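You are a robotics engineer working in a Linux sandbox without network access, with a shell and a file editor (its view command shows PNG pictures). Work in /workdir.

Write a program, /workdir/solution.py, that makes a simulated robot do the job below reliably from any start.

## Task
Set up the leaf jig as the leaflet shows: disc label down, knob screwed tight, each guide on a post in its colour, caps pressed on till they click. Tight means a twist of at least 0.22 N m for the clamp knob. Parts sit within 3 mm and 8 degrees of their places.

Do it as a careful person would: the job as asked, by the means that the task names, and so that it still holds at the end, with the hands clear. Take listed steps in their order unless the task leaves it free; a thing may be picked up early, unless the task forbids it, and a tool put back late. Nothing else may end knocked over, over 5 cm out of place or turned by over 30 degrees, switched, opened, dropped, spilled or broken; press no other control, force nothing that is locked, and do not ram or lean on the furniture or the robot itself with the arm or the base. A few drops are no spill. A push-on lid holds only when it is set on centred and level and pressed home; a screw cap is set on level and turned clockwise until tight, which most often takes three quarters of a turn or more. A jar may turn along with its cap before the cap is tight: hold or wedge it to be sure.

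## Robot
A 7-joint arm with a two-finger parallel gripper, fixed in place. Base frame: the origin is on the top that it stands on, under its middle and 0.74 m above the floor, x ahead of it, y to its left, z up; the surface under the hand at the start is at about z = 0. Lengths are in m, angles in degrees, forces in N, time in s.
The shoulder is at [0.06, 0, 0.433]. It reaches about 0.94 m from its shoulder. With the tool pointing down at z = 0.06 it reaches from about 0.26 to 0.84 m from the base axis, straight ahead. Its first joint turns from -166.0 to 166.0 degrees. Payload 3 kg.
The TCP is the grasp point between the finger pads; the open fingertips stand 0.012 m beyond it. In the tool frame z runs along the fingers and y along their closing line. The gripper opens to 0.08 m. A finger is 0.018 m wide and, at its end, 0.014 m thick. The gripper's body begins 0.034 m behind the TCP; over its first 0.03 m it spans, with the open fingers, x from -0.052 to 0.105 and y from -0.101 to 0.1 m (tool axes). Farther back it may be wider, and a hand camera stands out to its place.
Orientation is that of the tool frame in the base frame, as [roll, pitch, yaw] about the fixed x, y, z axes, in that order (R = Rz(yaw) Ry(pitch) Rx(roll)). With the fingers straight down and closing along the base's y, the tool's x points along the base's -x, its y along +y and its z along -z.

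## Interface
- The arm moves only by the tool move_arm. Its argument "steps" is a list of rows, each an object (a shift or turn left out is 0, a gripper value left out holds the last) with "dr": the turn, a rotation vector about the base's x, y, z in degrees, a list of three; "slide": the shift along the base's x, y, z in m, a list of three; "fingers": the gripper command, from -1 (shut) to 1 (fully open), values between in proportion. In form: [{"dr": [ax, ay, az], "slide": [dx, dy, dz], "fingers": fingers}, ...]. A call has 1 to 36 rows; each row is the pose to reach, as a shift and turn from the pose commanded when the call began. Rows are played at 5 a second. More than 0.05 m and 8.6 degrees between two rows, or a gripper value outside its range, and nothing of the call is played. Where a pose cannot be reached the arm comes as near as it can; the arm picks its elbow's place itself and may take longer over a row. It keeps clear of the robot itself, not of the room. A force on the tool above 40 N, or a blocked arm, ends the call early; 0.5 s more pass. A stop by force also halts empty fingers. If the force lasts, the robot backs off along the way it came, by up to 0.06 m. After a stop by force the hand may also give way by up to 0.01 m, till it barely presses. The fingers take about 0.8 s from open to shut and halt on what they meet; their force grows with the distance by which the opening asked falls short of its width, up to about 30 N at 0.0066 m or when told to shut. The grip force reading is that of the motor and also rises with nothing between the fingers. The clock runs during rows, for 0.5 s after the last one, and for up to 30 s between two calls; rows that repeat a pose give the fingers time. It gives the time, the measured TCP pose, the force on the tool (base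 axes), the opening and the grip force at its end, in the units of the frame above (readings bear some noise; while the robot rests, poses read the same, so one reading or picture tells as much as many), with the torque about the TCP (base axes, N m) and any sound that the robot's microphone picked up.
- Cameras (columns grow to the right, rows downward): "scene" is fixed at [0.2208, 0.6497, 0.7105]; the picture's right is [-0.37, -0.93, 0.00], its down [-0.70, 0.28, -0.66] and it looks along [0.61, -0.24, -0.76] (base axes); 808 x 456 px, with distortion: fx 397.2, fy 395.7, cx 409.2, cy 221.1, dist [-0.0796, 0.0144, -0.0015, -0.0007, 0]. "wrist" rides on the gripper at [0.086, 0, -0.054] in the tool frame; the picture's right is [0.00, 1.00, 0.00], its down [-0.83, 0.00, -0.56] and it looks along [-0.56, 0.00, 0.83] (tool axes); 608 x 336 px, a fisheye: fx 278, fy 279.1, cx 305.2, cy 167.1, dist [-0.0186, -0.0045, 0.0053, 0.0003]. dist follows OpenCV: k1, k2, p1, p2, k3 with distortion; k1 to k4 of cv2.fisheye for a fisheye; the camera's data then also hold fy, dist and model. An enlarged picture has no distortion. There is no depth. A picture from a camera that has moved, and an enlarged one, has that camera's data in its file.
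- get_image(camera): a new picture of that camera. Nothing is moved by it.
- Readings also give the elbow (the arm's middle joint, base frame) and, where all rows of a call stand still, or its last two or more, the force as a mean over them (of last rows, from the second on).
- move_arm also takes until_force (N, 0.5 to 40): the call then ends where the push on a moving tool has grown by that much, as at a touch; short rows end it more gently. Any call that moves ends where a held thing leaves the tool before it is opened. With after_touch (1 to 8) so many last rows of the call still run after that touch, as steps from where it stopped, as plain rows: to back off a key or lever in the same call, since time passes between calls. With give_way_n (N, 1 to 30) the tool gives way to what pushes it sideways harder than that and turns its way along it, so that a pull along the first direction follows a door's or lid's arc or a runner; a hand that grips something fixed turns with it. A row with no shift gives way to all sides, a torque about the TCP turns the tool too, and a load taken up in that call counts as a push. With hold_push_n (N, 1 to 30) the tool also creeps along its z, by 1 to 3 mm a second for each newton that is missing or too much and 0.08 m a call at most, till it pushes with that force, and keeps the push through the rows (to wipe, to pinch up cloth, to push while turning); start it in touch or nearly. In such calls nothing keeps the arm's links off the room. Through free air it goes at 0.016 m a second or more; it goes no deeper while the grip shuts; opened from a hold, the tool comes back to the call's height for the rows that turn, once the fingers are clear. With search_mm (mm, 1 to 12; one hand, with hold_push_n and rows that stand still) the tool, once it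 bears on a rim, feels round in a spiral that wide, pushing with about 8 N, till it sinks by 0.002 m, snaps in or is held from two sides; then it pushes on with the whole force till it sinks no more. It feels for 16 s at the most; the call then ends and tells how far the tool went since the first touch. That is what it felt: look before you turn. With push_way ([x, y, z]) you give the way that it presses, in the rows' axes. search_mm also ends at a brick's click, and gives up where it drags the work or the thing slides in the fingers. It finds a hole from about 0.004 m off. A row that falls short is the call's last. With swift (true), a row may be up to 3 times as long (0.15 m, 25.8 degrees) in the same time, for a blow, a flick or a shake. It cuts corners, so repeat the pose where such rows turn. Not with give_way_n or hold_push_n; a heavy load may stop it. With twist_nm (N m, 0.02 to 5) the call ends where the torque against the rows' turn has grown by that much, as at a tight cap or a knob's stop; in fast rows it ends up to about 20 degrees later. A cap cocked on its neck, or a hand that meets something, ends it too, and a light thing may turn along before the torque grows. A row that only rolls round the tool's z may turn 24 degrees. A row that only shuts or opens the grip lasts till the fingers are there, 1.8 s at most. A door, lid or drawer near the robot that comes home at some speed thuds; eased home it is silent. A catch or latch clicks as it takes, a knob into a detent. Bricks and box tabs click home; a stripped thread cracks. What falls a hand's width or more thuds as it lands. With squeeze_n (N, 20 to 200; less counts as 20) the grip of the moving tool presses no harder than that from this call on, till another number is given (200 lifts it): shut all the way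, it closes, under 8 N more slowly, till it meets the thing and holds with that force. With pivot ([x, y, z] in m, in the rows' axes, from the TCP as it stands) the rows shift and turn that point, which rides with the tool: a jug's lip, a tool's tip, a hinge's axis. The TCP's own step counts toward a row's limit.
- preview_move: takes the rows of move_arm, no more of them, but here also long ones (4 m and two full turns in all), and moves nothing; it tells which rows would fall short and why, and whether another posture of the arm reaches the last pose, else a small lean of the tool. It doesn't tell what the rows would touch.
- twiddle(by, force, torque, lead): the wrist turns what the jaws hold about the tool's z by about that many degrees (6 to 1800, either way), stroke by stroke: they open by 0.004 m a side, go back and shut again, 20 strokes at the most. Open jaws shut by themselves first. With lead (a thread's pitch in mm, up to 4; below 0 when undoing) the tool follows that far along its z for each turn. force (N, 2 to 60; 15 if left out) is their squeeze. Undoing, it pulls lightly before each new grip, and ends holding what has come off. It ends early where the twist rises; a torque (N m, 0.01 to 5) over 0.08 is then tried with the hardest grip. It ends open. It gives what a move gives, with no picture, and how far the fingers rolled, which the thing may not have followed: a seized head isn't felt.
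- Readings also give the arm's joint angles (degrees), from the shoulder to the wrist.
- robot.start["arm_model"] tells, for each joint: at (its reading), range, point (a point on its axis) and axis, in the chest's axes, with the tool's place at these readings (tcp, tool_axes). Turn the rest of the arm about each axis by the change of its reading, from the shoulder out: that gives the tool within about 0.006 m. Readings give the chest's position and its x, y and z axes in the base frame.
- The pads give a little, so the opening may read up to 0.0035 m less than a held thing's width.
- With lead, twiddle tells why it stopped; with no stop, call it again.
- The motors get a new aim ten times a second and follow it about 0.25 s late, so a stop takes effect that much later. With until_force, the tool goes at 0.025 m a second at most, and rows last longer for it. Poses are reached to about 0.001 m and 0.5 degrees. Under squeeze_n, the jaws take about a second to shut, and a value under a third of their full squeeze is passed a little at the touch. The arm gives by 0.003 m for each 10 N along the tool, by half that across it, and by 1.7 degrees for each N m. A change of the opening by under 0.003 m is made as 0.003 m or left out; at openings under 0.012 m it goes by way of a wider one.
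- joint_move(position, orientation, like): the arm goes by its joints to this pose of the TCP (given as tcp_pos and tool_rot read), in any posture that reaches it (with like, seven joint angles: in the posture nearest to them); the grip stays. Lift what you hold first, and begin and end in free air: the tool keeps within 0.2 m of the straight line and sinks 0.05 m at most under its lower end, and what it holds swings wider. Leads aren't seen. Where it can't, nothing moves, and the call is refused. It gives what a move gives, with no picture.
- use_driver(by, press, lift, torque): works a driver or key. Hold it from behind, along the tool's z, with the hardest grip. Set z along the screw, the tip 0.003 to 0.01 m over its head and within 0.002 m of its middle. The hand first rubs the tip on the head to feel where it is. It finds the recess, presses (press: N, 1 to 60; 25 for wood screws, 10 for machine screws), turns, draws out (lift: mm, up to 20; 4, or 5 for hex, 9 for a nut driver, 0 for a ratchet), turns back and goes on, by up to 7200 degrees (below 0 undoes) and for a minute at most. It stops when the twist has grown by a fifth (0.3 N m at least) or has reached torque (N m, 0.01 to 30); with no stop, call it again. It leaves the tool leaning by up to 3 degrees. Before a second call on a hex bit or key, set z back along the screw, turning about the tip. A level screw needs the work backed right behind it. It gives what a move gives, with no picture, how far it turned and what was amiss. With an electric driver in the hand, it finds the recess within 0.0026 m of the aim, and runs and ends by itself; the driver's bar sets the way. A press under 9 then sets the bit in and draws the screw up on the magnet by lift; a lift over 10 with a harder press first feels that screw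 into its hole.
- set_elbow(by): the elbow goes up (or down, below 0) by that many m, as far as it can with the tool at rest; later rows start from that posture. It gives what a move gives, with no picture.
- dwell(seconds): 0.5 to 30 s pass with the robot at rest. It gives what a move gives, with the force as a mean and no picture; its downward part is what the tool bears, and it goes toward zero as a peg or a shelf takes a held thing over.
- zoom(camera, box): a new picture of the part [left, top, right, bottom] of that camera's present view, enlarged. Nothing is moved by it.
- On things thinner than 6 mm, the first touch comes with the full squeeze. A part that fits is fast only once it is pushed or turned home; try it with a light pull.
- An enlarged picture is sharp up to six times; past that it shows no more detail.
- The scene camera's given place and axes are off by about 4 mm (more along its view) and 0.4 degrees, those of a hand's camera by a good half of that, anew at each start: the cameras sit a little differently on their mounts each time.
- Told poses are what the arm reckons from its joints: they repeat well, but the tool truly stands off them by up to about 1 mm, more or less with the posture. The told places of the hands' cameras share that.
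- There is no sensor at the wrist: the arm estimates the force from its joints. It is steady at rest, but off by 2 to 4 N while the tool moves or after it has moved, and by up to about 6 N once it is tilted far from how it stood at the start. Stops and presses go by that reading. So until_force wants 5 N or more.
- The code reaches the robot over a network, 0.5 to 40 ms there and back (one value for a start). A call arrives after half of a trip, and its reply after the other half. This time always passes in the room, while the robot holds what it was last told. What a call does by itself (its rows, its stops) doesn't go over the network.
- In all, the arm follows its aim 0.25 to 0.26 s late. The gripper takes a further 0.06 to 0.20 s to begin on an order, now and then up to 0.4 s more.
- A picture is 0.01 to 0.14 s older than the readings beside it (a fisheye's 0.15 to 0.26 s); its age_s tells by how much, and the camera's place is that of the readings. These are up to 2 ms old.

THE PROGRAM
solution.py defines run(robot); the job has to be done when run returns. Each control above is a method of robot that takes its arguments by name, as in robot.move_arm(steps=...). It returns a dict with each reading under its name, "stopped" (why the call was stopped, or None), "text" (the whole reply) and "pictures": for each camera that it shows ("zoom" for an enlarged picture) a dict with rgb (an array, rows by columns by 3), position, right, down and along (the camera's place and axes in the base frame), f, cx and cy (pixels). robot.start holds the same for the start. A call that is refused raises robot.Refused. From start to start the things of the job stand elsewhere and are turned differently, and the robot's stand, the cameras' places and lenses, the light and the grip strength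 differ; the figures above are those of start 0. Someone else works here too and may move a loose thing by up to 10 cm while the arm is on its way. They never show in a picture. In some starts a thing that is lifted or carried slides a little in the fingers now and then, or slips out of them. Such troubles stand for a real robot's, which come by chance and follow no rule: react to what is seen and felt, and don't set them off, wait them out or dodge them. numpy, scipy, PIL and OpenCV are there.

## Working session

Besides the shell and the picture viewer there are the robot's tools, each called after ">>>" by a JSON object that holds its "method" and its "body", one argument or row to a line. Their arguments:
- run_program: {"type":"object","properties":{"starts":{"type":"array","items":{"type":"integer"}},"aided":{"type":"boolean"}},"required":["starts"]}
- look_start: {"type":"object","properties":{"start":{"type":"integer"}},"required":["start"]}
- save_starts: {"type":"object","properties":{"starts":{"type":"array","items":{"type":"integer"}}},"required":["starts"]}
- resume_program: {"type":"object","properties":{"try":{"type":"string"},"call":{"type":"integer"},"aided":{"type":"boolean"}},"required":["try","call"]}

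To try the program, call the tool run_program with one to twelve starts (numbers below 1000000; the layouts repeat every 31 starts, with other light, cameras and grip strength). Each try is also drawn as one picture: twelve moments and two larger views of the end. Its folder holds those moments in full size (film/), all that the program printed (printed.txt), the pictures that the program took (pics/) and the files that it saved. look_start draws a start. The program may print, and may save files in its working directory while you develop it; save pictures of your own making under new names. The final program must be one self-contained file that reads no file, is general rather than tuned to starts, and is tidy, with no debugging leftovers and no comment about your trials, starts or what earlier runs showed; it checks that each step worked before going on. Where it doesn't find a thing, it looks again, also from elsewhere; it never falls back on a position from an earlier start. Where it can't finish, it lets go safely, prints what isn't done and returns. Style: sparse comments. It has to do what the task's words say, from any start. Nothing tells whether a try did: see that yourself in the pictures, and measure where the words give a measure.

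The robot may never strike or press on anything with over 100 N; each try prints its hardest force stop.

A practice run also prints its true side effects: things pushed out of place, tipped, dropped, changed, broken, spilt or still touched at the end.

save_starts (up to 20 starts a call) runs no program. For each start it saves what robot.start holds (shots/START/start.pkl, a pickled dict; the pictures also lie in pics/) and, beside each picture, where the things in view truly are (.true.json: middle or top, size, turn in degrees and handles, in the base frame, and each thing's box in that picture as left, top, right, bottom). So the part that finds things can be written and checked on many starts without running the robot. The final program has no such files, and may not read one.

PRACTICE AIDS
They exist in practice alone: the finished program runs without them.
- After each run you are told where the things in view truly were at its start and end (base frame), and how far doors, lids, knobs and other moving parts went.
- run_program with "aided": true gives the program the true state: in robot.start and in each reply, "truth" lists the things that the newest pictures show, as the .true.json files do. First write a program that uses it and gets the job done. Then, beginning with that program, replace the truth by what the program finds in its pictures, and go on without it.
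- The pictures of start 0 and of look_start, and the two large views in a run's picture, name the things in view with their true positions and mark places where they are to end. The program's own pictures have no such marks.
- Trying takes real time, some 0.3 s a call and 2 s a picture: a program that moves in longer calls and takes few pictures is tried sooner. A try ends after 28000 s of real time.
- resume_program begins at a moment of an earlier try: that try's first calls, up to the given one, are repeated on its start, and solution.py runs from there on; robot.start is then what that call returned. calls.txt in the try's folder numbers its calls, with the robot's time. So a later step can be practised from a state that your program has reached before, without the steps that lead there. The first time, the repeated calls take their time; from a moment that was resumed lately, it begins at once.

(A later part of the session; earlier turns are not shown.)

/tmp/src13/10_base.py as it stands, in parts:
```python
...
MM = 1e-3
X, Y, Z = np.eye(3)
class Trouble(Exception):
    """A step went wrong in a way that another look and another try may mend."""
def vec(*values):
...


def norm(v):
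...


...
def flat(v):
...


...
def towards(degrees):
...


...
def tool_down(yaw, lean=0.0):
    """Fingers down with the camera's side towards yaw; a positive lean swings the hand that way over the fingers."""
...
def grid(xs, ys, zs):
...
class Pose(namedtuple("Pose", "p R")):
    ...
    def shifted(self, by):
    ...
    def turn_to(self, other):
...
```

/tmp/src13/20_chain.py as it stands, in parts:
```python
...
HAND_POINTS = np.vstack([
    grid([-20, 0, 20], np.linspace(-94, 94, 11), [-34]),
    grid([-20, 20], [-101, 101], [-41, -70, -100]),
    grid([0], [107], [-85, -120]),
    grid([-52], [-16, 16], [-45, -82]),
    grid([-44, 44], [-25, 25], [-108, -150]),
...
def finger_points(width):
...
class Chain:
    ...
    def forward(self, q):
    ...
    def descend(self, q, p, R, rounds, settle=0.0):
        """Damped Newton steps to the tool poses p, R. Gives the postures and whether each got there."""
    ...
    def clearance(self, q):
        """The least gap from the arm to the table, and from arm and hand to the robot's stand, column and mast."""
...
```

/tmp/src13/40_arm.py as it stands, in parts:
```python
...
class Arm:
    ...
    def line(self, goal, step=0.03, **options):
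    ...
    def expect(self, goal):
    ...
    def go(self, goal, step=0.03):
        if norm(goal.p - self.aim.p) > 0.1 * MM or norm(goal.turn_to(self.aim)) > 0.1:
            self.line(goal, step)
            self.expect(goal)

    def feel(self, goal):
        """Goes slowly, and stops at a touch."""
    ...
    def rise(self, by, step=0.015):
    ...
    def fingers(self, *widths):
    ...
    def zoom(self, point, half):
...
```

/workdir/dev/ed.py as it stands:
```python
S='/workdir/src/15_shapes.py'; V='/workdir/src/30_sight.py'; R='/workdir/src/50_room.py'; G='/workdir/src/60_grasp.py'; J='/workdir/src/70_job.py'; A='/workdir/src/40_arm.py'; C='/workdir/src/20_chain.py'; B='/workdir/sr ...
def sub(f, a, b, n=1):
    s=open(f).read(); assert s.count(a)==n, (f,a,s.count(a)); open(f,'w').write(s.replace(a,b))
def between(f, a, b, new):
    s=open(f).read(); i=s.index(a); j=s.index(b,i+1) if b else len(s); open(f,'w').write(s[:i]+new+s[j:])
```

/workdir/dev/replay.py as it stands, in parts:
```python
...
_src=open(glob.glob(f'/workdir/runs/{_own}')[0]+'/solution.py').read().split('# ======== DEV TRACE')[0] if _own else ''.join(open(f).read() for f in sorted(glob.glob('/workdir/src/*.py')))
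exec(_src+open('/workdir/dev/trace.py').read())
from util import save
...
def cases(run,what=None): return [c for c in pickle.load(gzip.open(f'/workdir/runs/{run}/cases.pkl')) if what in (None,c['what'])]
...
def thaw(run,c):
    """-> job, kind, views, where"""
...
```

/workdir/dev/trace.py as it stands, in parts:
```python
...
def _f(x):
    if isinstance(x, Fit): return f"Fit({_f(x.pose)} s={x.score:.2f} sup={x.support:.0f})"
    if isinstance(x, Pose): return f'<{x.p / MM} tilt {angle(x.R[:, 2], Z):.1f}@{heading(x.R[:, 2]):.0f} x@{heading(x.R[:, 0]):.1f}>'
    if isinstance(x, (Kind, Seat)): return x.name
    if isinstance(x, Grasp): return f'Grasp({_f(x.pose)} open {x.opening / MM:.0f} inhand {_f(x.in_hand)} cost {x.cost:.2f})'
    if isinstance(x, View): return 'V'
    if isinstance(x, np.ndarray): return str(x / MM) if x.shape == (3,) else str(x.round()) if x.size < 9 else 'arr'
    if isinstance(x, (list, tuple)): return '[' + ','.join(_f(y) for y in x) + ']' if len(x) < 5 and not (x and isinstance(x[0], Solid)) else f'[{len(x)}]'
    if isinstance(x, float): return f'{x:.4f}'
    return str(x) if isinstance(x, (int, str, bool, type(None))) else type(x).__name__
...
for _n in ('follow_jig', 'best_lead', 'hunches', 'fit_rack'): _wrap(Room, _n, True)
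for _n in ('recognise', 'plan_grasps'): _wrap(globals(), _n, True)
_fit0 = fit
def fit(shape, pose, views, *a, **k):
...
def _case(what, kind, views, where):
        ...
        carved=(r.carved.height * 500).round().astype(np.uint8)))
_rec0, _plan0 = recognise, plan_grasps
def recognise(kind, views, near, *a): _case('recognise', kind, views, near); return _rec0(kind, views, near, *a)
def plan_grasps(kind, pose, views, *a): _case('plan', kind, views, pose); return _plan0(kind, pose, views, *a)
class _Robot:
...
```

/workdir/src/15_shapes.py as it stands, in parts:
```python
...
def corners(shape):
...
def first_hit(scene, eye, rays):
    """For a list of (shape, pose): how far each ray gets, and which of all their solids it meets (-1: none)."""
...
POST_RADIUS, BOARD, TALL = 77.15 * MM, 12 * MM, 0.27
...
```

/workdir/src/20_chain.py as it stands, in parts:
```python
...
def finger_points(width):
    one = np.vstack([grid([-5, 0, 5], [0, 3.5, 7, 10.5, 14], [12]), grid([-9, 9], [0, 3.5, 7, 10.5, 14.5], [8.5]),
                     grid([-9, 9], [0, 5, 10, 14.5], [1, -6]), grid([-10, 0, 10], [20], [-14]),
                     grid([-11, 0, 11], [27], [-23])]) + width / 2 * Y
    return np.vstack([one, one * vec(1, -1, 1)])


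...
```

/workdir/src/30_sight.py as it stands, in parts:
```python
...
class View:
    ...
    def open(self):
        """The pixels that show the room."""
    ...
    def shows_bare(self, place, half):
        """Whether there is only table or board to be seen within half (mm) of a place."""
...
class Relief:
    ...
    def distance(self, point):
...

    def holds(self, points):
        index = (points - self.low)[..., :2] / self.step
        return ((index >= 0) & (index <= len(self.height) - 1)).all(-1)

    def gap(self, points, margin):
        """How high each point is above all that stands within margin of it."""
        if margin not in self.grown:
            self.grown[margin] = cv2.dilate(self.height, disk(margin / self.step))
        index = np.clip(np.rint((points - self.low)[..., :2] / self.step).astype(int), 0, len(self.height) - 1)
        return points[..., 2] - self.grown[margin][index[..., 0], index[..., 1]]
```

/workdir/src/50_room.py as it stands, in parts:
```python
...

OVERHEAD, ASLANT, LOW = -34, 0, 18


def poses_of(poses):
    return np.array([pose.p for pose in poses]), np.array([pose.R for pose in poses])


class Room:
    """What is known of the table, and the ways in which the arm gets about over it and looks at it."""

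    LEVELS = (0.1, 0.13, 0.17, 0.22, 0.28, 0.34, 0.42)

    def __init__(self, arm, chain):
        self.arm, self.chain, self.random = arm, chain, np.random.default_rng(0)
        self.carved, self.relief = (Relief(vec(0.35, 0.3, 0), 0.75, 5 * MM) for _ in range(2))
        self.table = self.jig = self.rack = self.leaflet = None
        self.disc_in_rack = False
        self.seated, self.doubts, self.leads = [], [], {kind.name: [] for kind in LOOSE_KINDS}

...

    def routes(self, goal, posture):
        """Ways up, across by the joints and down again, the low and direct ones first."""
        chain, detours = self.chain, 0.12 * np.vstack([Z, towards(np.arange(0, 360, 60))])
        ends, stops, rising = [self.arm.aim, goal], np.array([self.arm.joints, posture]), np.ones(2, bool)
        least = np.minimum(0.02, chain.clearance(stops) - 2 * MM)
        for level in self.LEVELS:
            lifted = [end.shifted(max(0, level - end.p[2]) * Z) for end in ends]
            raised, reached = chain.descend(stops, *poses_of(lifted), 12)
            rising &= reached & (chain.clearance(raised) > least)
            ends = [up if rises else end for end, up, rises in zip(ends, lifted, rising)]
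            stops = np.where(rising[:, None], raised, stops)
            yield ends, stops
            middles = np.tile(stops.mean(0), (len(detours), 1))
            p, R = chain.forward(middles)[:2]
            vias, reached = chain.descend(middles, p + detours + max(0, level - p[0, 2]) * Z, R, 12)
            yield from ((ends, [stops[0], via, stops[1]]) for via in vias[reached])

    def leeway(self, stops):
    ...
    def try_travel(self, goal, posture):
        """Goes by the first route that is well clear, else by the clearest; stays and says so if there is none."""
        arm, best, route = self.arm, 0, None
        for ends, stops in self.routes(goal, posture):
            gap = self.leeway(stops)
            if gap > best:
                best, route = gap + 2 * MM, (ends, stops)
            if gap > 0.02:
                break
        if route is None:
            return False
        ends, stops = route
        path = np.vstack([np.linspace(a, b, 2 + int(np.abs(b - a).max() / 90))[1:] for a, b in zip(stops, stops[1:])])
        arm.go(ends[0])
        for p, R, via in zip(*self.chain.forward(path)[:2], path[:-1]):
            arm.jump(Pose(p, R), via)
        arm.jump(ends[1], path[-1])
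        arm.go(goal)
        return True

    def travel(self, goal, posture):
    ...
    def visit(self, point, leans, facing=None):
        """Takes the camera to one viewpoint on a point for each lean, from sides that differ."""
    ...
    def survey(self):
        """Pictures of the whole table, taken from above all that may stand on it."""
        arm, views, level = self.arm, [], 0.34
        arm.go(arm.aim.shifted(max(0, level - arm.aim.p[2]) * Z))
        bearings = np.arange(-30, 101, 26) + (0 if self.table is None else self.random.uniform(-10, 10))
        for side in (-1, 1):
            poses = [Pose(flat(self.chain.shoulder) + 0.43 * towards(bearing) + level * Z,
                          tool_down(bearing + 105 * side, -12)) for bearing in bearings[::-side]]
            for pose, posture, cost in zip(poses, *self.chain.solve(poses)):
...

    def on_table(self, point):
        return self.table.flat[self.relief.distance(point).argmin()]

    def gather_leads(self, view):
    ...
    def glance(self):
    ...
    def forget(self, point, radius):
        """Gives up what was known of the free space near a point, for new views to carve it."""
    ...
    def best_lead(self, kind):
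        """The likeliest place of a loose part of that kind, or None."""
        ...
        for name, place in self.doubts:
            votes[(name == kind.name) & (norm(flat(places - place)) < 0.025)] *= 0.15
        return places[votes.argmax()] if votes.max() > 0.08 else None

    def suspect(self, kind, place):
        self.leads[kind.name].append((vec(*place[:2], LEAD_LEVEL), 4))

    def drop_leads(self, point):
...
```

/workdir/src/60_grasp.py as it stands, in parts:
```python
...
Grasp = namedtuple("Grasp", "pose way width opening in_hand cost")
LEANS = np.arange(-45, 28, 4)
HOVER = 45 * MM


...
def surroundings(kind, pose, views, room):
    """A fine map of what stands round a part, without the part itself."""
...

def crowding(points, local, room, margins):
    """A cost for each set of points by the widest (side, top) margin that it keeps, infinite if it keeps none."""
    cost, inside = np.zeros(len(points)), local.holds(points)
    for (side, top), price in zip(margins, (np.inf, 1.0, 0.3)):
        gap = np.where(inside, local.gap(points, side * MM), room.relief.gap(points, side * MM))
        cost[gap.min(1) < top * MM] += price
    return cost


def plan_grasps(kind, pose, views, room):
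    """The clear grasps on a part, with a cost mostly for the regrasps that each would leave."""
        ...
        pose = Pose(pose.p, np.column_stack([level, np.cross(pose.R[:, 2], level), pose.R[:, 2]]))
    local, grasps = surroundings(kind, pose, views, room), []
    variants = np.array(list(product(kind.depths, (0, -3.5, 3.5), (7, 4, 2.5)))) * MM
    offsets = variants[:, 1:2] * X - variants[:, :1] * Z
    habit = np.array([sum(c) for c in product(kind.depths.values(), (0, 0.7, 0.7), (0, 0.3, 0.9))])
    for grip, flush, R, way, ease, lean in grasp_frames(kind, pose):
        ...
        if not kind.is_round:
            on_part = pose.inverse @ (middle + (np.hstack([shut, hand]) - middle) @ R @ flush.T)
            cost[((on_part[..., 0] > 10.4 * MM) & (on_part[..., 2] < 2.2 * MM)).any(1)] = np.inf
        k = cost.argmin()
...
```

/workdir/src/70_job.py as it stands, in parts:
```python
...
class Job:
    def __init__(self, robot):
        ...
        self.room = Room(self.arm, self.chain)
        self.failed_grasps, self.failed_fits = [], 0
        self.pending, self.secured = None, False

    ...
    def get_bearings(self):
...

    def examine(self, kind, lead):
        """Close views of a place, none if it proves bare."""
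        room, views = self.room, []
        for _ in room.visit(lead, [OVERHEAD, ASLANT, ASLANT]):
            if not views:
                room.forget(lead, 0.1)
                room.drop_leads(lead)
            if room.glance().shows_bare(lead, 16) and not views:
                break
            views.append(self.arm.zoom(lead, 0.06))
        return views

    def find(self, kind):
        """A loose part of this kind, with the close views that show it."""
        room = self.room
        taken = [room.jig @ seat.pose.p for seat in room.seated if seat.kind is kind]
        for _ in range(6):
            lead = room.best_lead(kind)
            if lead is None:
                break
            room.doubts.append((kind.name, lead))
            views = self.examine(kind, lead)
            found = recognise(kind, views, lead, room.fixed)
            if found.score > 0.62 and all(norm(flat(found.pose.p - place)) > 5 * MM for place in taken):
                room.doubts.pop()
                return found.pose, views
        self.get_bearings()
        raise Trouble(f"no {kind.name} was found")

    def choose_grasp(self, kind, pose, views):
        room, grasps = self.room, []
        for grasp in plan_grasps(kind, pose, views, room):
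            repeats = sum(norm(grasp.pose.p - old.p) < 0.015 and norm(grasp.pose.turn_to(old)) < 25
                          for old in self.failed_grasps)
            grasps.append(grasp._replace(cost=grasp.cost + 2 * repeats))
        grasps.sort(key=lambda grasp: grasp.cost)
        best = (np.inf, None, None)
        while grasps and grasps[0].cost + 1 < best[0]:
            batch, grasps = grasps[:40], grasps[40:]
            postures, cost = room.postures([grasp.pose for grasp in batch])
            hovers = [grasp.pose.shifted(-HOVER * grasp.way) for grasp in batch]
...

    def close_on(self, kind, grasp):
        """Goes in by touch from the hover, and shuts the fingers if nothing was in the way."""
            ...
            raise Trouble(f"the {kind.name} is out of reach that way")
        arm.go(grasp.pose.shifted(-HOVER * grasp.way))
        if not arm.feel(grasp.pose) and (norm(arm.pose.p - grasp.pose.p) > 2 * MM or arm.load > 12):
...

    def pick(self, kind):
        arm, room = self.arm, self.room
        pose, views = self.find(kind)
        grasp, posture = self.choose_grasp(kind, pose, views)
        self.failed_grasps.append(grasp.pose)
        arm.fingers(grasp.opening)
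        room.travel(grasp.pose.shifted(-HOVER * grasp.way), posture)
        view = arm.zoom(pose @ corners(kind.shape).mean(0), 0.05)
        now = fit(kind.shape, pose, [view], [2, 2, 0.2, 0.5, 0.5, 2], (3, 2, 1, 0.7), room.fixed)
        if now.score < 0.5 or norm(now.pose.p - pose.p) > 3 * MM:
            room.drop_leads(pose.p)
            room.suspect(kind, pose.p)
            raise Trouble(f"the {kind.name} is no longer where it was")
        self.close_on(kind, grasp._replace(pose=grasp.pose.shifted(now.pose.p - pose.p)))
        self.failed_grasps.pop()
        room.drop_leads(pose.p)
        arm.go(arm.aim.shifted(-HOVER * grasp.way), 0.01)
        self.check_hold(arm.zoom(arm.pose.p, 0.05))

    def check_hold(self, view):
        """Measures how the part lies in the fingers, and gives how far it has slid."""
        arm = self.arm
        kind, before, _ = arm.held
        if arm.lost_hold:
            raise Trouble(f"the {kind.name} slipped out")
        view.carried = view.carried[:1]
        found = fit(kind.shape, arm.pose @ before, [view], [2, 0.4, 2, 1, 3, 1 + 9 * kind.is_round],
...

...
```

```bash
cd /workdir && python3 - <<'EOF'
exec(open('/workdir/dev/ed.py').read())
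sub(C,'''    one = np.vstack([grid([-5, 0, 5], [0, 3.5, 7, 10.5, 14], [12]), grid([-9, 9], [0, 3.5, 7, 10.5, 14.5], [8.5]),
                     grid([-9, 9], [0, 5, 10, 14.5], [1, -6]), grid([-10, 0, 10], [20], [-14]),
                     grid([-11, 0, 11], [27], [-23])]) + width / 2 * Y
''','''    one = np.vstack([grid([-8.8, -3, 3, 8.8], [0, 4.8, 9.6, 14.4], [12]), grid([-9, 9], [0, 7, 14.5], [6, 0, -6]),
                     grid([-10, 0, 10], [20], [-14]), grid([-11, 0, 11], [27], [-23])]) + width / 2 * Y
''')
sub(A,'''        if norm(goal.p - self.aim.p) > 0.1 * MM or norm(goal.turn_to(self.aim)) > 0.1:
            self.line(goal, step)
            self.expect(goal)
''','''        if norm(goal.p - self.aim.p) > 0.1 * MM or norm(goal.turn_to(self.aim)) > 0.1:
            if not self.line(goal, step) and not self.reply["stopped"]:
                self.line(goal, step)
            self.expect(goal)
''')
# routes
sub(R,'LEVELS = (0.1, 0.13, 0.17, 0.22, 0.28, 0.34, 0.42)','LEVELS = (0.1, 0.12, 0.145, 0.18, 0.22, 0.28, 0.34, 0.42)')
sub(R,'''            yield ends, stops
            middles = np.tile(stops.mean(0), (len(detours), 1))
            p, R = chain.forward(middles)[:2]
            vias, reached = chain.descend(middles, p + detours + max(0, level - p[0, 2]) * Z, R, 12)
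            yield from ((ends, [stops[0], via, stops[1]]) for via in vias[reached])
''','''            yield level, ends, stops
            for between in (stops.mean(0), *stops):
                vias = np.tile(between, (len(detours), 1))
                p, R = chain.forward(vias)[:2]
                vias, reached = chain.descend(vias, p + detours + max(0, level - p[0, 2]) * Z, R, 12)
                yield from ((level, ends, [stops[0], via, stops[1]]) for via in vias[reached])
''')
sub(R,'chain, detours = self.chain, 0.12 * np.vstack([Z, towards(np.arange(0, 360, 60))])','chain, detours = self.chain, np.vstack([0.05 * Z, 0.12 * towards(np.arange(0, 360, 60))])')
sub(R,'''        """Goes by the first route that is well clear, else by the clearest; stays and says so if there is none."""
        arm, best, route = self.arm, 0, None
        for ends, stops in self.routes(goal, posture):
            gap = self.leeway(stops)
            if gap > best:
                best, route = gap + 2 * MM, (ends, stops)
            if gap > 0.02:
                break
''','''        """Goes by a route that is both clear and low; stays and says so if there is none."""
        arm, best, route = self.arm, -np.inf, None
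        for level, ends, stops in self.routes(goal, posture):
            price = level * (0.12 if arm.held else 0.03) + len(stops) * 2 * MM
            if 0.02 - price > best:
                gap = self.leeway(stops)
                if gap > 0 and min(gap, 0.02) - price > best:
                    best, route = min(gap, 0.02) - price, (ends, stops)
            elif len(stops) == 2:
                break
''')
sub(R,'''    def routes(self''','''    def easiest(self, plans):
        """The plan that costs least when the arm's posture is counted too, and that posture at its hover."""
        plans, best = sorted(plans, key=lambda plan: plan.cost), (np.inf, None, None)
        while plans and plans[0].cost + 1 < best[0]:
            batch, plans = plans[:40], plans[40:]
            postures, cost = self.postures([plan.pose for plan in batch])
            postures, reached = self.chain.descend(postures, *poses_of([hover(plan) for plan in batch]), 10)
            cost = np.where(reached & (self.chain.clearance(postures) > 0.01), cost, np.inf) + [p.cost for p in batch]
            best = min(best, (cost.min(), batch[cost.argmin()], postures[cost.argmin()]), key=lambda item: item[0])
        return best[1:]

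    def routes(self''')
sub(R,'''OVERHEAD, ASLANT, LOW = -34, 0, 18

''','''OVERHEAD, ASLANT, LOW = -34, 0, 18
HOVER = 45 * MM


def hover(plan):
    return plan.pose.shifted(-HOVER * plan.way)

''')
sub(G,'HOVER = 45 * MM\n','')
sub(R,'''        arm, views, level = self.arm, [], 0.34
''','''        arm, views, level, self.doubts = self.arm, [], 0.34, []
''')
sub(R,'< 0.025)] *= 0.15','< 0.025)] *= 0.1')
sub(R,'''    def suspect(self''','''    def lead_near(self, kind, point):
        """The likeliest place of such a part within a hand's width of a point, else that point."""
        near = [(likeness - 15 * norm(place - point), k) for k, (place, likeness) in enumerate(self.leads[kind.name])]
        return self.leads[kind.name][max(near)[1]][0] if near and max(near)[0] > -0.2 else point

    def suspect(self''')
# grasps
sub(G,'(0, -3.5, 3.5), (7, 4, 2.5)','(0, -3.5, 3.5, -6, 6), (7, 4, 2.5)')
sub(G,'(0, 0.7, 0.7), (0, 0.3, 0.9)','(0, 0.7, 0.7, 1.8, 1.8), (0, 0.3, 0.9)')
sub(G,'''            on_part = pose.inverse @ (middle + (np.hstack([shut, hand]) - middle) @ R @ flush.T)
''','''            on_part = pose.inverse @ np.hstack([tips, middle + (np.hstack([shut, hand]) - middle) @ R @ flush.T])
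''')
sub(G,'''def plan_grasps(kind, pose, views, room):''','''def plan_grasps(kind, pose, local, room):''')
sub(G,'''    local, grasps = surroundings(kind, pose, views, room), []
    variants''','''    grasps = []
    variants''')
sub(G,'LEANS = np.arange','Drag = namedtuple("Drag", "pose way shift cost")\nLEANS = np.arange')
open(G,'a').write('''

def plan_drags(kind, pose, local, room):
    """Ways to set the shut fingers on a part and slide it along, with a cost for how hemmed in it would end."""
    body, above = pose @ corners(kind.shape), pose @ kind.grips[0].middle + 0.1 * Z
    top = above - first_hit([(kind.shape, pose)], above, -Z[None])[0] * Z
    shifts = (vec(25, 45, 70)[:, None, None] * MM * towards(np.arange(0, 360, 20))).reshape(-1, 1, 3)

    def swept(points):
        return np.hstack([points + share * shifts for share in np.linspace(0, 1, 9)])

    ends = flat(top + shifts[:, 0])
    open_hand = np.vstack([finger_points(kind.grips[0].width + 0.012), HAND_POINTS])
    blocked = [np.isinf(crowding(flat(top) + (body[:, 2].min() + 0.015) * Z + open_hand @ R.T + shifts, local, room,
                                 [(4, 0.5)])) for R in tool_down(np.arange(0, 360, 15))]
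    astride = np.ptp(room.relief.gap(flat(body) + shifts, 0) > -BOARD / 2, axis=1, keepdims=False) if False else 0
    cost = (4 * np.mean(blocked, axis=0) + crowding(swept(body), local, room, [(0, -2.5)]) + 6 * norm(shifts[:, 0])
            + 25 * np.maximum(0, np.abs(norm(ends - flat(room.chain.shoulder)) - 0.5) - 0.2)
            + 1.5 * ~steady(body + shifts, local, room) + [0 if room.on_table(end, 0.04) else np.inf for end in ends])
    drags = []
    for yaw, lean in product(range(0, 360, 20), (0, -15, 15, -30, 30, -45)):
        R = tool_down(yaw, lean)
        p = top - R @ vec(-8.8 * np.sign(lean), 0, 12) * MM
        total = (cost + abs(lean) / 45 + crowding(swept(p + finger_points(0) @ R.T), local, room, [(1, 0), (3, 1)])
                 + crowding(swept(p + HAND_POINTS @ R.T), local, room, [(8, 3), (15, 6), (25, 10)]))
        if np.isfinite(total.min()):
            drags.append(Drag(Pose(p, R), -Z, shifts[total.argmin(), 0], total.min()))
    return drags
''')
sub(G,'''    astride = np.ptp(room.relief.gap(flat(body) + shifts, 0) > -BOARD / 2, axis=1, keepdims=False) if False else 0
''','''    ground = -gaps(flat(body) + shifts, local, room, 0)
    steady = np.abs(ground - body[:, 2].min()).max(1) < BOARD / 2
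''')
sub(G,'1.5 * ~steady(body + shifts, local, room)','1.5 * ~steady')
sub(G,'''def crowding(points, local, room, margins):''','''def gaps(points, local, room, margin):
    return np.where(local.holds(points), local.gap(points, margin), room.relief.gap(points, margin))


def crowding(points, local, room, margins):''')
sub(G,'''    cost, inside = np.zeros(len(points)), local.holds(points)
    for (side, top), price in zip(margins, (np.inf, 1.0, 0.3)):
        gap = np.where(inside, local.gap(points, side * MM), room.relief.gap(points, side * MM))
        cost[gap.min(1) < top * MM] += price
''','''    cost = np.zeros(len(points))
    for (side, top), price in zip(margins, (np.inf, 1.0, 0.3)):
        live = np.isfinite(cost)
        cost[live] += np.where(gaps(points[live], local, room, side * MM).min(1) < top * MM, price, 0)
''')
sub(R,'''    def on_table(self, point):
        return self.table.flat[self.relief.distance(point).argmin()]
''','''    def on_table(self, point, margin=0.0):
        return self.table[self.relief.index(point + margin * towards(np.arange(0, 360, 45)))].all()
''')
sub(V,'''        index = np.clip(np.rint((points - self.low)[..., :2] / self.step).astype(int), 0, len(self.height) - 1)
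        return points[..., 2] - self.grown[margin][index[..., 0], index[..., 1]]''','''        return points[..., 2] - self.grown[margin][self.index(points)]''')
sub(V,'''    def holds(self, points):''','''    def index(self, points):
        index = np.clip(np.rint((points - self.low)[..., :2] / self.step).astype(int), 0, len(self.height) - 1)
        return index[..., 0], index[..., 1]

    def holds(self, points):''')
# job
between(J,'    def examine(self','    def close_on(self','''    def examine(self, kind, lead):
        """Close views of what lies at a lead or next to it, none if all is bare there; and that place."""
        room, views = self.room, []
        room.forget(lead, 0.1)
        for _ in room.visit(lead, [OVERHEAD, ASLANT, ASLANT]):
            if not views:
                room.drop_leads(lead)
            wide = room.glance()
            if not views:
                lead = room.lead_near(kind, lead)
                if wide.shows_bare(lead, 16):
                    break
            views.append(self.arm.zoom(lead, 0.06))
        return views, lead

    def find(self, kind):
        """A loose part of this kind, with the close views that show it."""
        room = self.room
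        taken = [room.jig @ seat.pose.p for seat in room.seated if seat.kind is kind]
        while (lead := room.best_lead(kind)) is not None:
            room.doubts.append((kind.name, lead))
            views, lead = self.examine(kind, lead)
            found = recognise(kind, views, lead, room.fixed)
            if found.score > 0.62 and all(norm(flat(found.pose.p - place)) > 5 * MM for place in taken):
                room.doubts.pop()
                return found.pose, views
        self.get_bearings()
        raise Trouble(f"no {kind.name} was found")

    def plan(self, kind, pose, views):
        """A grasp on the part, or a drag if there is none or grasps keep failing there; and the posture for it."""
        room, local = self.room, surroundings(kind, pose, views, self.room)
        attempts = [old for old in self.attempts if norm(old.p - pose.p) < 0.05]
        for planner in (plan_drags, plan_grasps) if len(attempts) % 3 == 2 else (plan_grasps, plan_drags):
            plan, posture = room.easiest(
                plan._replace(cost=plan.cost + 2 * sum(norm(plan.pose.turn_to(old)) < 25 for old in attempts))
                for plan in planner(kind, pose, local, room))
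            if plan:
                return plan, posture
        room.doubts.append((kind.name, pose.p))
        raise Trouble(f"there is no clear way to the {kind.name}")

    def drag(self, drag):
        arm = self.arm
        arm.go(drag.pose.shifted(0.012 * Z))
        if arm.feel(drag.pose.shifted(-5 * MM * Z)) or arm.pose.p[2] > drag.pose.p[2] + 5 * MM:
            raise Trouble("the fingers didn't come down on the part")
        arm.line(arm.aim.shifted(-1.2 * MM * Z))
        arm.line(arm.aim.shifted(drag.shift), 4 * MM, until_force=12)
        arm.rise(HOVER)

''')
between(J,'    def pick(self','    def check_hold(self','''    def pick(self, kind):
        """Takes a loose part of this kind, or drags it to where it can be taken."""
        arm, room = self.arm, self.room
        pose, views = self.find(kind)
        plan, posture = self.plan(kind, pose, views)
        self.attempts.append(plan.pose)
        arm.fingers(plan.opening if isinstance(plan, Grasp) else 0)
        room.travel(hover(plan), posture)
        view = arm.zoom(pose @ corners(kind.shape).mean(0), 0.05)
        now = fit(kind.shape, pose, [view], [2, 2, 0.2, 0.5, 0.5, 2], (3, 2, 1, 0.7), room.fixed)
        room.drop_leads(pose.p)
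        room.suspect(kind, pose.p)
        if now.score < 0.5 or norm(now.pose.p - pose.p) > 3 * MM:
            raise Trouble(f"the {kind.name} is no longer where it was")
        plan = plan._replace(pose=plan.pose.shifted(now.pose.p - pose.p))
        if isinstance(plan, Drag):
            self.drag(plan)
            room.drop_leads(pose.p)
            return room.suspect(kind, pose.p + 0.8 * plan.shift)
        self.close_on(kind, plan)
        self.attempts.pop()
        room.drop_leads(pose.p)
        arm.go(arm.aim.shifted(-HOVER * plan.way), 0.01)
        self.check_hold(arm.zoom(arm.pose.p, 0.05))

''')
sub(J,'self.failed_grasps, self.failed_fits = [], 0','self.attempts, self.failed_fits = [], 0')
sub(J,'arm.go(grasp.pose.shifted(-HOVER * grasp.way))','arm.go(hover(grasp))')
sub(J,'''        room.forget(lead, 0.1)
        for _ in room.visit(lead, [OVERHEAD, ASLANT, ASLANT]):
            if not views:
                room.drop_leads(lead)
''','''        for _ in room.visit(lead, [OVERHEAD, ASLANT, ASLANT]):
            if not views:
                room.forget(lead, 0.1)
                room.drop_leads(lead)
''')
T='/workdir/dev/trace.py'
sub(T,"_rec0, _plan0 = recognise, plan_grasps","_rec0, _sur0 = recognise, surroundings")
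sub(T,"def plan_grasps(kind, pose, views, *a): _case('plan', kind, views, pose); return _plan0(kind, pose, views, *a)","def surroundings(kind, pose, views, *a): _case('plan', kind, views, pose); return _sur0(kind, pose, views, *a)")
sub(T,"('recognise', 'plan_grasps')","('recognise', 'plan_grasps', 'plan_drags')")
sub(T,"    if isinstance(x, View)","    if isinstance(x, Drag): return f'Drag({_f(x.pose)} by {x.shift / MM} cost {x.cost:.2f})'\n    if isinstance(x, View)")
EOF
cd dev; cat > t6.py <<'EOF'
import sys,time
exec(open('replay.py').read())
for a in sys.argv[1:]:
    run,n=a.split(':')
    c=[c for c in cases(run,'plan') if c['n']>=int(n)][0]
    job,kind,views,pose=thaw(run,c); _S['job']=job; t=time.time()
    print(run,c['n'],kind.name,_f(pose))
    local=surroundings(kind,pose,views,job.room)
    for f in (plan_grasps,plan_drags):
        gs=f(kind,pose,local,job.room); print('    ',len(gs),_f(job.room.easiest(gs)[0]),round(time.time()-t,1))
EOF
python3 t6.py 014_start1:505 014_start2:132 014_start4:299 014_start6:677 014_start12:127 014_start15:518 014_start0:230 014_start15:285
```

```text
014_start1 505 cap <[376.4 243.3   7.9] tilt 88.0@7 x@-82.0>
     0 None 1.2
     1 Drag(<[372.  244.2  26.5] tilt 165.0@0 x@180.0> by [12.5 21.7  0. ] cost 6.78) 2.0
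014_start2 132 knob <[365.7  89.8  32.7] tilt 179.8@102 x@145.7>
     0 None 1.1
     2 Drag(<[363.7 101.4  42. ] tilt 165.0@-80 x@100.0> by [-4.3 24.6  0. ] cost 5.78) 2.0
014_start4 299 red guide <[218.9 780.1  12. ] tilt 0.5@-16 x@157.0>
     24 None 0.7
     50 Drag(<[206.2 775.4  30.8] tilt 150.0@20 x@-160.0> by [-65.8 -23.9   0. ] cost 4.77) 1.9
014_start6 677 cap <[476.7 -57.4   9.2] tilt 88.3@77 x@28.6>
     2 None 1.3
     8 None 2.2
014_start12 127 knob <[331.1 -75.4  16.6] tilt 88.2@-136 x@-45.2>
     0 None 1.2
     4 Drag(<[317.9 -83.6  43.3] tilt 165.0@-120 x@60.0> by [25.  0.  0.] cost 4.97) 2.1
014_start15 518 cap <[375.4 231.8   0.3] tilt 0.4@-41 x@-111.7>
     0 None 1.2
     1 Drag(<[375.4 231.8  26.8] tilt 180.0@70 x@160.0> by [ 12.2 -68.9   0. ] cost 5.39) 2.0
014_start0 236 red guide <[759.3 387.1   5.1] tilt 16.4@11 x@134.6>
     40 Grasp(<[764.6 388.3  22.7] tilt 162.4@76 x@-137.9> open 27 inhand <[ 9.1  0.  16. ] tilt 151.5@-180 x@90.0> cost 9.73) 0.8
     94 Drag(<[750.2 383.5  27.3] tilt 165.0@20 x@20.0> by [-35.   60.6   0. ] cost 3.33) 2.2
014_start15 289 red guide <[248.1 718.    4. ] tilt 15.8@91 x@-137.0>
     66 Grasp(<[251.2 722.9  17.5] tilt 172.5@-135 x@45.2> open 30 inhand <[-3.9  0.  14.3] tilt 176.6@-0 x@180.0> cost 2.71) 0.9
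     97 Drag(<[248.  719.7  28.8] tilt 180.0@-130 x@-40.0> by [-19.2  16.1   0. ] cost 1.53) 2.4
```

```bash
cd /workdir && cat dev/mk.sh && dev/mk.sh && wc -l src/*.py solution.py && cat src/10_base.py src/15_shapes.py
```

```text
#!/bin/bash
cd /workdir
if [ "$1" = final ]; then cat src/*.py > solution.py; else cat src/*.py dev/trace.py "$@" > solution.py; fi
python3 -c "import ast;ast.parse(open('/workdir/solution.py').read())"; wc -l solution.py
1826 solution.py
   100 src/10_base.py
   169 src/15_shapes.py
   117 src/20_chain.py
   415 src/30_sight.py
   103 src/40_arm.py
   287 src/50_room.py
   127 src/60_grasp.py
   404 src/70_job.py
  1826 solution.py
  3548 total
"""Sets up the leaf jig: the disc, the clamp knob, four arc guides and four post caps.

Things are found by fitting their shapes to pictures of the wrist camera. A part that lies badly for its seat is
first stood upright on a free patch of the table.
"""
from collections import namedtuple
from dataclasses import dataclass
from functools import cached_property, lru_cache
from itertools import combinations, product

import cv2
import numpy as np
from scipy import ndimage
from scipy.spatial import ConvexHull
from scipy.spatial.transform import Rotation

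MM = 1e-3
X, Y, Z = np.eye(3)


class Trouble(Exception):
    """A step went wrong in a way that another look and another try may mend."""


def vec(*values):
    return np.array(values, float)


def norm(v):
    return np.linalg.norm(v, axis=-1)


def dot(a, b):
    return (a * b).sum(-1)


def unit(v):
    return np.asarray(v, float) / np.maximum(norm(v), 1e-12)[..., None]


def flat(v):
    return v * vec(1, 1, 0)


def turn(axis, degrees):
    return Rotation.from_rotvec(unit(axis) * np.asarray(degrees)[..., None], degrees=True).as_matrix()


def heading(v):
    return np.degrees(np.arctan2(v[1], v[0]))


def towards(degrees):
    return turn(Z, degrees) @ X


def angle(a, b):
    return np.degrees(np.arccos(np.clip(dot(unit(a), unit(b)), -1, 1)))


def tool_down(yaw, lean=0.0):
    """Fingers down with the camera's side towards yaw; a positive lean swings the hand that way over the fingers."""
    return turn(Z, yaw) @ turn(X, 180) @ turn(Y, -np.asarray(lean))


def grid(xs, ys, zs):
    return np.array(list(product(xs, ys, zs))) * MM


class Pose(namedtuple("Pose", "p R")):
    def __matmul__(self, other):
        if isinstance(other, Pose):
            return Pose(self.p + self.R @ other.p, self.R @ other.R)
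        return self.p + other @ self.R.T

    @property
    def inverse(self):
        return Pose(-self.R.T @ self.p, self.R.T)

    def shifted(self, by):
        return Pose(self.p + by, self.R)

    def turned(self, R, about):
        return Pose(about + R @ (self.p - about), R @ self.R)

    def nudged(self, x, about, axes=np.eye(3)):
        """Shifted by x[:3] mm and turned by x[3:6] degrees, both along the given axes."""
        spin = Rotation.from_rotvec(axes @ x[3:6], degrees=True).as_matrix()
        return self.turned(spin, about).shifted(axes @ x[:3] * MM)

    def turn_to(self, other):
        return Rotation.from_matrix(other.R @ self.R.T).as_rotvec(degrees=True)


def standing(p, yaw=0.0):
    return Pose(p, turn(Z, yaw))


def tool_pose(reply):
    return Pose(vec(*reply["tcp_pos"]), Rotation.from_euler("xyz", reply["tool_rot"], degrees=True).as_matrix())


# ---------------------------------------------------------------- shapes

class Solid:
    """A convex body of one paint."""

    def __init__(self, paint, *points):
        points = np.vstack(points)
        hull = ConvexHull(points)
        faces = hull.equations
        edges = np.array([(corners[k - 1], corners[k - 2], i, j)
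                          for i, (corners, beside) in enumerate(zip(hull.simplices, hull.neighbors))
                          for k, j in enumerate(beside) if j > i and faces[i, :3] @ faces[j, :3] < 0.99999])
        self.paint, self.points = paint, points[hull.vertices]
        self.ends, self.sides = points[edges[:, :2]], faces[edges[:, 2:]]
        self.faces = np.unique(faces.round(7), axis=0)
        self.middle = self.points.mean(0)
        self.radius = norm(self.points - self.middle).max()

    def entry(self, eye, rays):
        """The multiple of each ray at which it enters the solid, infinite for a miss."""
        ranges = np.full(len(rays), np.inf)
        near = norm(np.cross(self.middle - eye, rays)) < self.radius * norm(rays)
        rate = rays[near] @ self.faces[:, :3].T
        t = -(self.faces @ np.append(eye, 1)) / np.where(np.abs(rate) < 1e-12, 1e-12, rate)
        enter, leave = np.where(rate < 0, t, -np.inf).max(1), np.where(rate >= 0, t, np.inf).min(1)
        ranges[near] = np.where((0 < enter) & (enter < leave), enter, np.inf)
        return ranges

    def contour(self, eye, spacing):
        """Points on the outline as seen from eye, with the directions along it and out of it."""
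        facing = self.sides @ np.append(eye, 1) > 0
        rim = facing[:, 0] != facing[:, 1]
        a, b = self.ends[rim, 0], self.ends[rim, 1]
        run = np.cumsum(norm(b - a))
        marks = np.arange(spacing / 2, run[-1], spacing)
        k = np.searchsorted(run, marks)
        along = unit(b - a)[k]
        points = b[k] - along * (run[k] - marks)[:, None]
        outward = unit(np.cross(along, points - eye))
        return points, along, outward * np.sign(dot(outward, points - self.middle))[:, None]


def corners(shape):
    return np.vstack([solid.points for solid in shape])


def first_hit(scene, eye, rays):
    """For a list of (shape, pose): how far each ray gets, and which of all their solids it meets (-1: none)."""
    ranges = np.array([solid.entry(pose.inverse @ eye, rays @ pose.R) for shape, pose in scene for solid in shape])
    nearest = ranges.min(0)
    return nearest, np.where(np.isfinite(nearest), ranges.argmin(0), -1)


def ring(radius, z, sides=32):
    return radius * MM * towards(np.arange(sides) * 360 / sides) + z * MM * Z


def lathe(paint, *profile, sides=32):
    return Solid(paint, *[ring(radius, z, sides) for radius, z in profile])


def square(half, *zs):
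    return grid([-half, half], [-half, half], zs)


POST_RADIUS, BOARD, TALL = 77.15 * MM, 12 * MM, 0.27
DISC_LEVEL, GUIDE_LEVEL, CAP_LEVEL = 36.6 * MM, 37.3 * MM, 51.2 * MM
POSTS = {0: "red", 90: "blue", 180: "red", 270: "blue"}


def jig_shape():
    """The jig's x runs along the diagonal with the red posts."""
    plate = np.vstack([square(75, 2, 11.3), square(74.3, 12)]) @ turn(Z, 45)
    solids = [Solid("white", plate), lathe("plain", (21, 12), (21, 34)), lathe("black", (21, 34), (21, 36)),
              lathe("plain", (7.3, 36), (7.3, 38.5), (3, 43.3), sides=12), lathe("plain", (3, 43), (3, 51.5), sides=8)]
    for bearing, colour in POSTS.items():
        foot = POST_RADIUS * towards(bearing)
        solids += [Solid(colour, square(8.85, 12, 37.25) + foot), Solid("plain", square(4.45, 37.25, 50) + foot),
                   Solid("plain", square(2.3, 50, 58.7) + foot)]
    return solids


def guide_shape(colour, tip):
    """The origin is under the middle of the block, and x points along the leaf."""
    radius = ((tip - 31.5) ** 2 + 37.5 ** 2) / (2 * (tip - 31.5))
    span = np.degrees(np.arcsin(37.5 / radius))
    arc = (radius * towards(np.linspace(-span, span, 15)) + (tip - radius) * X) * MM
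    leaf = np.vstack([arc, grid([10.9], [-10.9, 10.9], [0]), grid([25], [-36, 36], [0])])
    return [Solid(colour, square(10.9, 0, 12.8)), Solid(colour, leaf, leaf + 1.6 * MM * Z)]


@lru_cache(64)
def hand_shape(millimetres):
    solids = [Solid("plain", grid([-22, 22], [-101, 101], [-34, -100]))]
    for side in (1, -1):
        def block(xs, ys, zs):
            return grid(xs, side * (millimetres / 2 + vec(*ys)), zs)
        solids += [Solid("black", block([-8.8, 8.8], [0, 8.3], [-5.8, 8.5]), block([-5, 5], [0, 8.3], [12])),
                   Solid("black", block([8, 8.8], [8, 9.6], [-5.8, 8.5])),
                   Solid("plain", block([-8.7, 8.7], [8.3, 14.5], [-5.8, 8.5]), block([-5, 5], [8.3, 14.5], [12])),
                   Solid("plain", block([-8.7, 8.7], [8.5, 15], [-5.8]), block([-11, 11], [14, 28], [-24, -34]))]
    return solids


JIG = jig_shape()
BARE_DISC = [lathe("beige", (60, -0.6), (60, 0.6), sides=72)]
LABEL = [lathe("white", (60, -0.6), (60, 0.6), sides=72), lathe("blue", (57.5, 0.6), (57.5, 0.65), sides=72),
         lathe("white", (55.3, 0.65), (55.3, 0.7), sides=72)]
RACK = [Solid("plain", grid([-11, 11], [-52, 52], [12, 32]))]
IN_RACK = Pose(71 * MM * Z, turn(Y, 90))
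LEAFLET = [Solid("white", grid([-96.5, 96.5], [-210, 210], [0]), grid([0], [-210, 210], [265]))]

# The middle of what the pads take, the line on which they close, and the width.
Grip = namedtuple("Grip", "middle across width")


@dataclass(eq=False)
class Kind:
    """Area is that of its usual outline in square mm, depths give a cost for how far in mm the grasp point stands off
    the middle of a grip, and entry is how far above its seat it first meets the jig."""
    name: str
    shape: list
    paints: list
    area: float
    is_round: bool
    grips: list
    depths: dict
    entry: float


@dataclass(eq=False)
class Seat:
    name: str
    kind: Kind
    pose: Pose


def round_grips(height, width):
    return [Grip(height * MM * Z, towards(bearing), width * MM) for bearing in range(0, 360, 10)]


def guide_kind(colour, tip):
    grips = [Grip(6.5 * MM * Z, across, 21.8 * MM) for across in (Y, -Y, X, -X)]
    depths = {7.8: 0, 8.6: 0.1, 6: 0.2, 10.3: 0.6, 12: 1.5}
    return Kind(f"{colour} guide", guide_shape(colour, tip), [colour], 2000, False, grips, depths, 21.5 * MM)


GUIDES = {"red": guide_kind("red", 51.6), "blue": guide_kind("blue", 44.9)}
CAP = Kind("cap", [lathe("black", (8.5, 0), (9, 0.5), (9, 12), (6.5, 14.5)), lathe("hole", (3.1, -0.05), (3.1, 0))],
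           ["black"], 300, True, round_grips(7.25, 18) + [Grip(7.25 * MM * Z, way * Z, 14.5 * MM) for way in (1, -1)],
           {7: 0, 8.2: 0.1, 5.5: 0.2, 10.3: 1.5}, 8 * MM)
KNOB = Kind("knob", [lathe("brass", (17, 0), (17, 3)), lathe("brass", (10.5, 3), (10.5, 19.6)),
                     lathe("black", (17.95, 19.6), (17.95, 33), sides=8)], ["black", "brass"], 1150, True,
            round_grips(26.3, 35), {2.5: 0, 5: 0.1, 7.5: 0.2}, 14.5 * MM)
DISC = Kind("disc", BARE_DISC, [], 11300, True, [], {}, 15 * MM)
LOOSE_KINDS = [KNOB, *GUIDES.values(), CAP]


def post_seat(kind, bearing, level):
    return Seat(f"{kind.name} on {POSTS[bearing]} post {bearing // 180 + 1}", kind,
                standing(POST_RADIUS * towards(bearing) + level * Z, bearing + 180))


DISC_SEAT = Seat("disc label down on the hub", DISC, standing(DISC_LEVEL * Z))
KNOB_SEAT = Seat("knob screwed tight", KNOB, standing(GUIDE_LEVEL * Z))
GUIDE_SEATS = [post_seat(GUIDES[colour], bearing, GUIDE_LEVEL) for bearing, colour in POSTS.items()]
CAP_SEATS = [post_seat(CAP, bearing, CAP_LEVEL) for bearing in POSTS]
```

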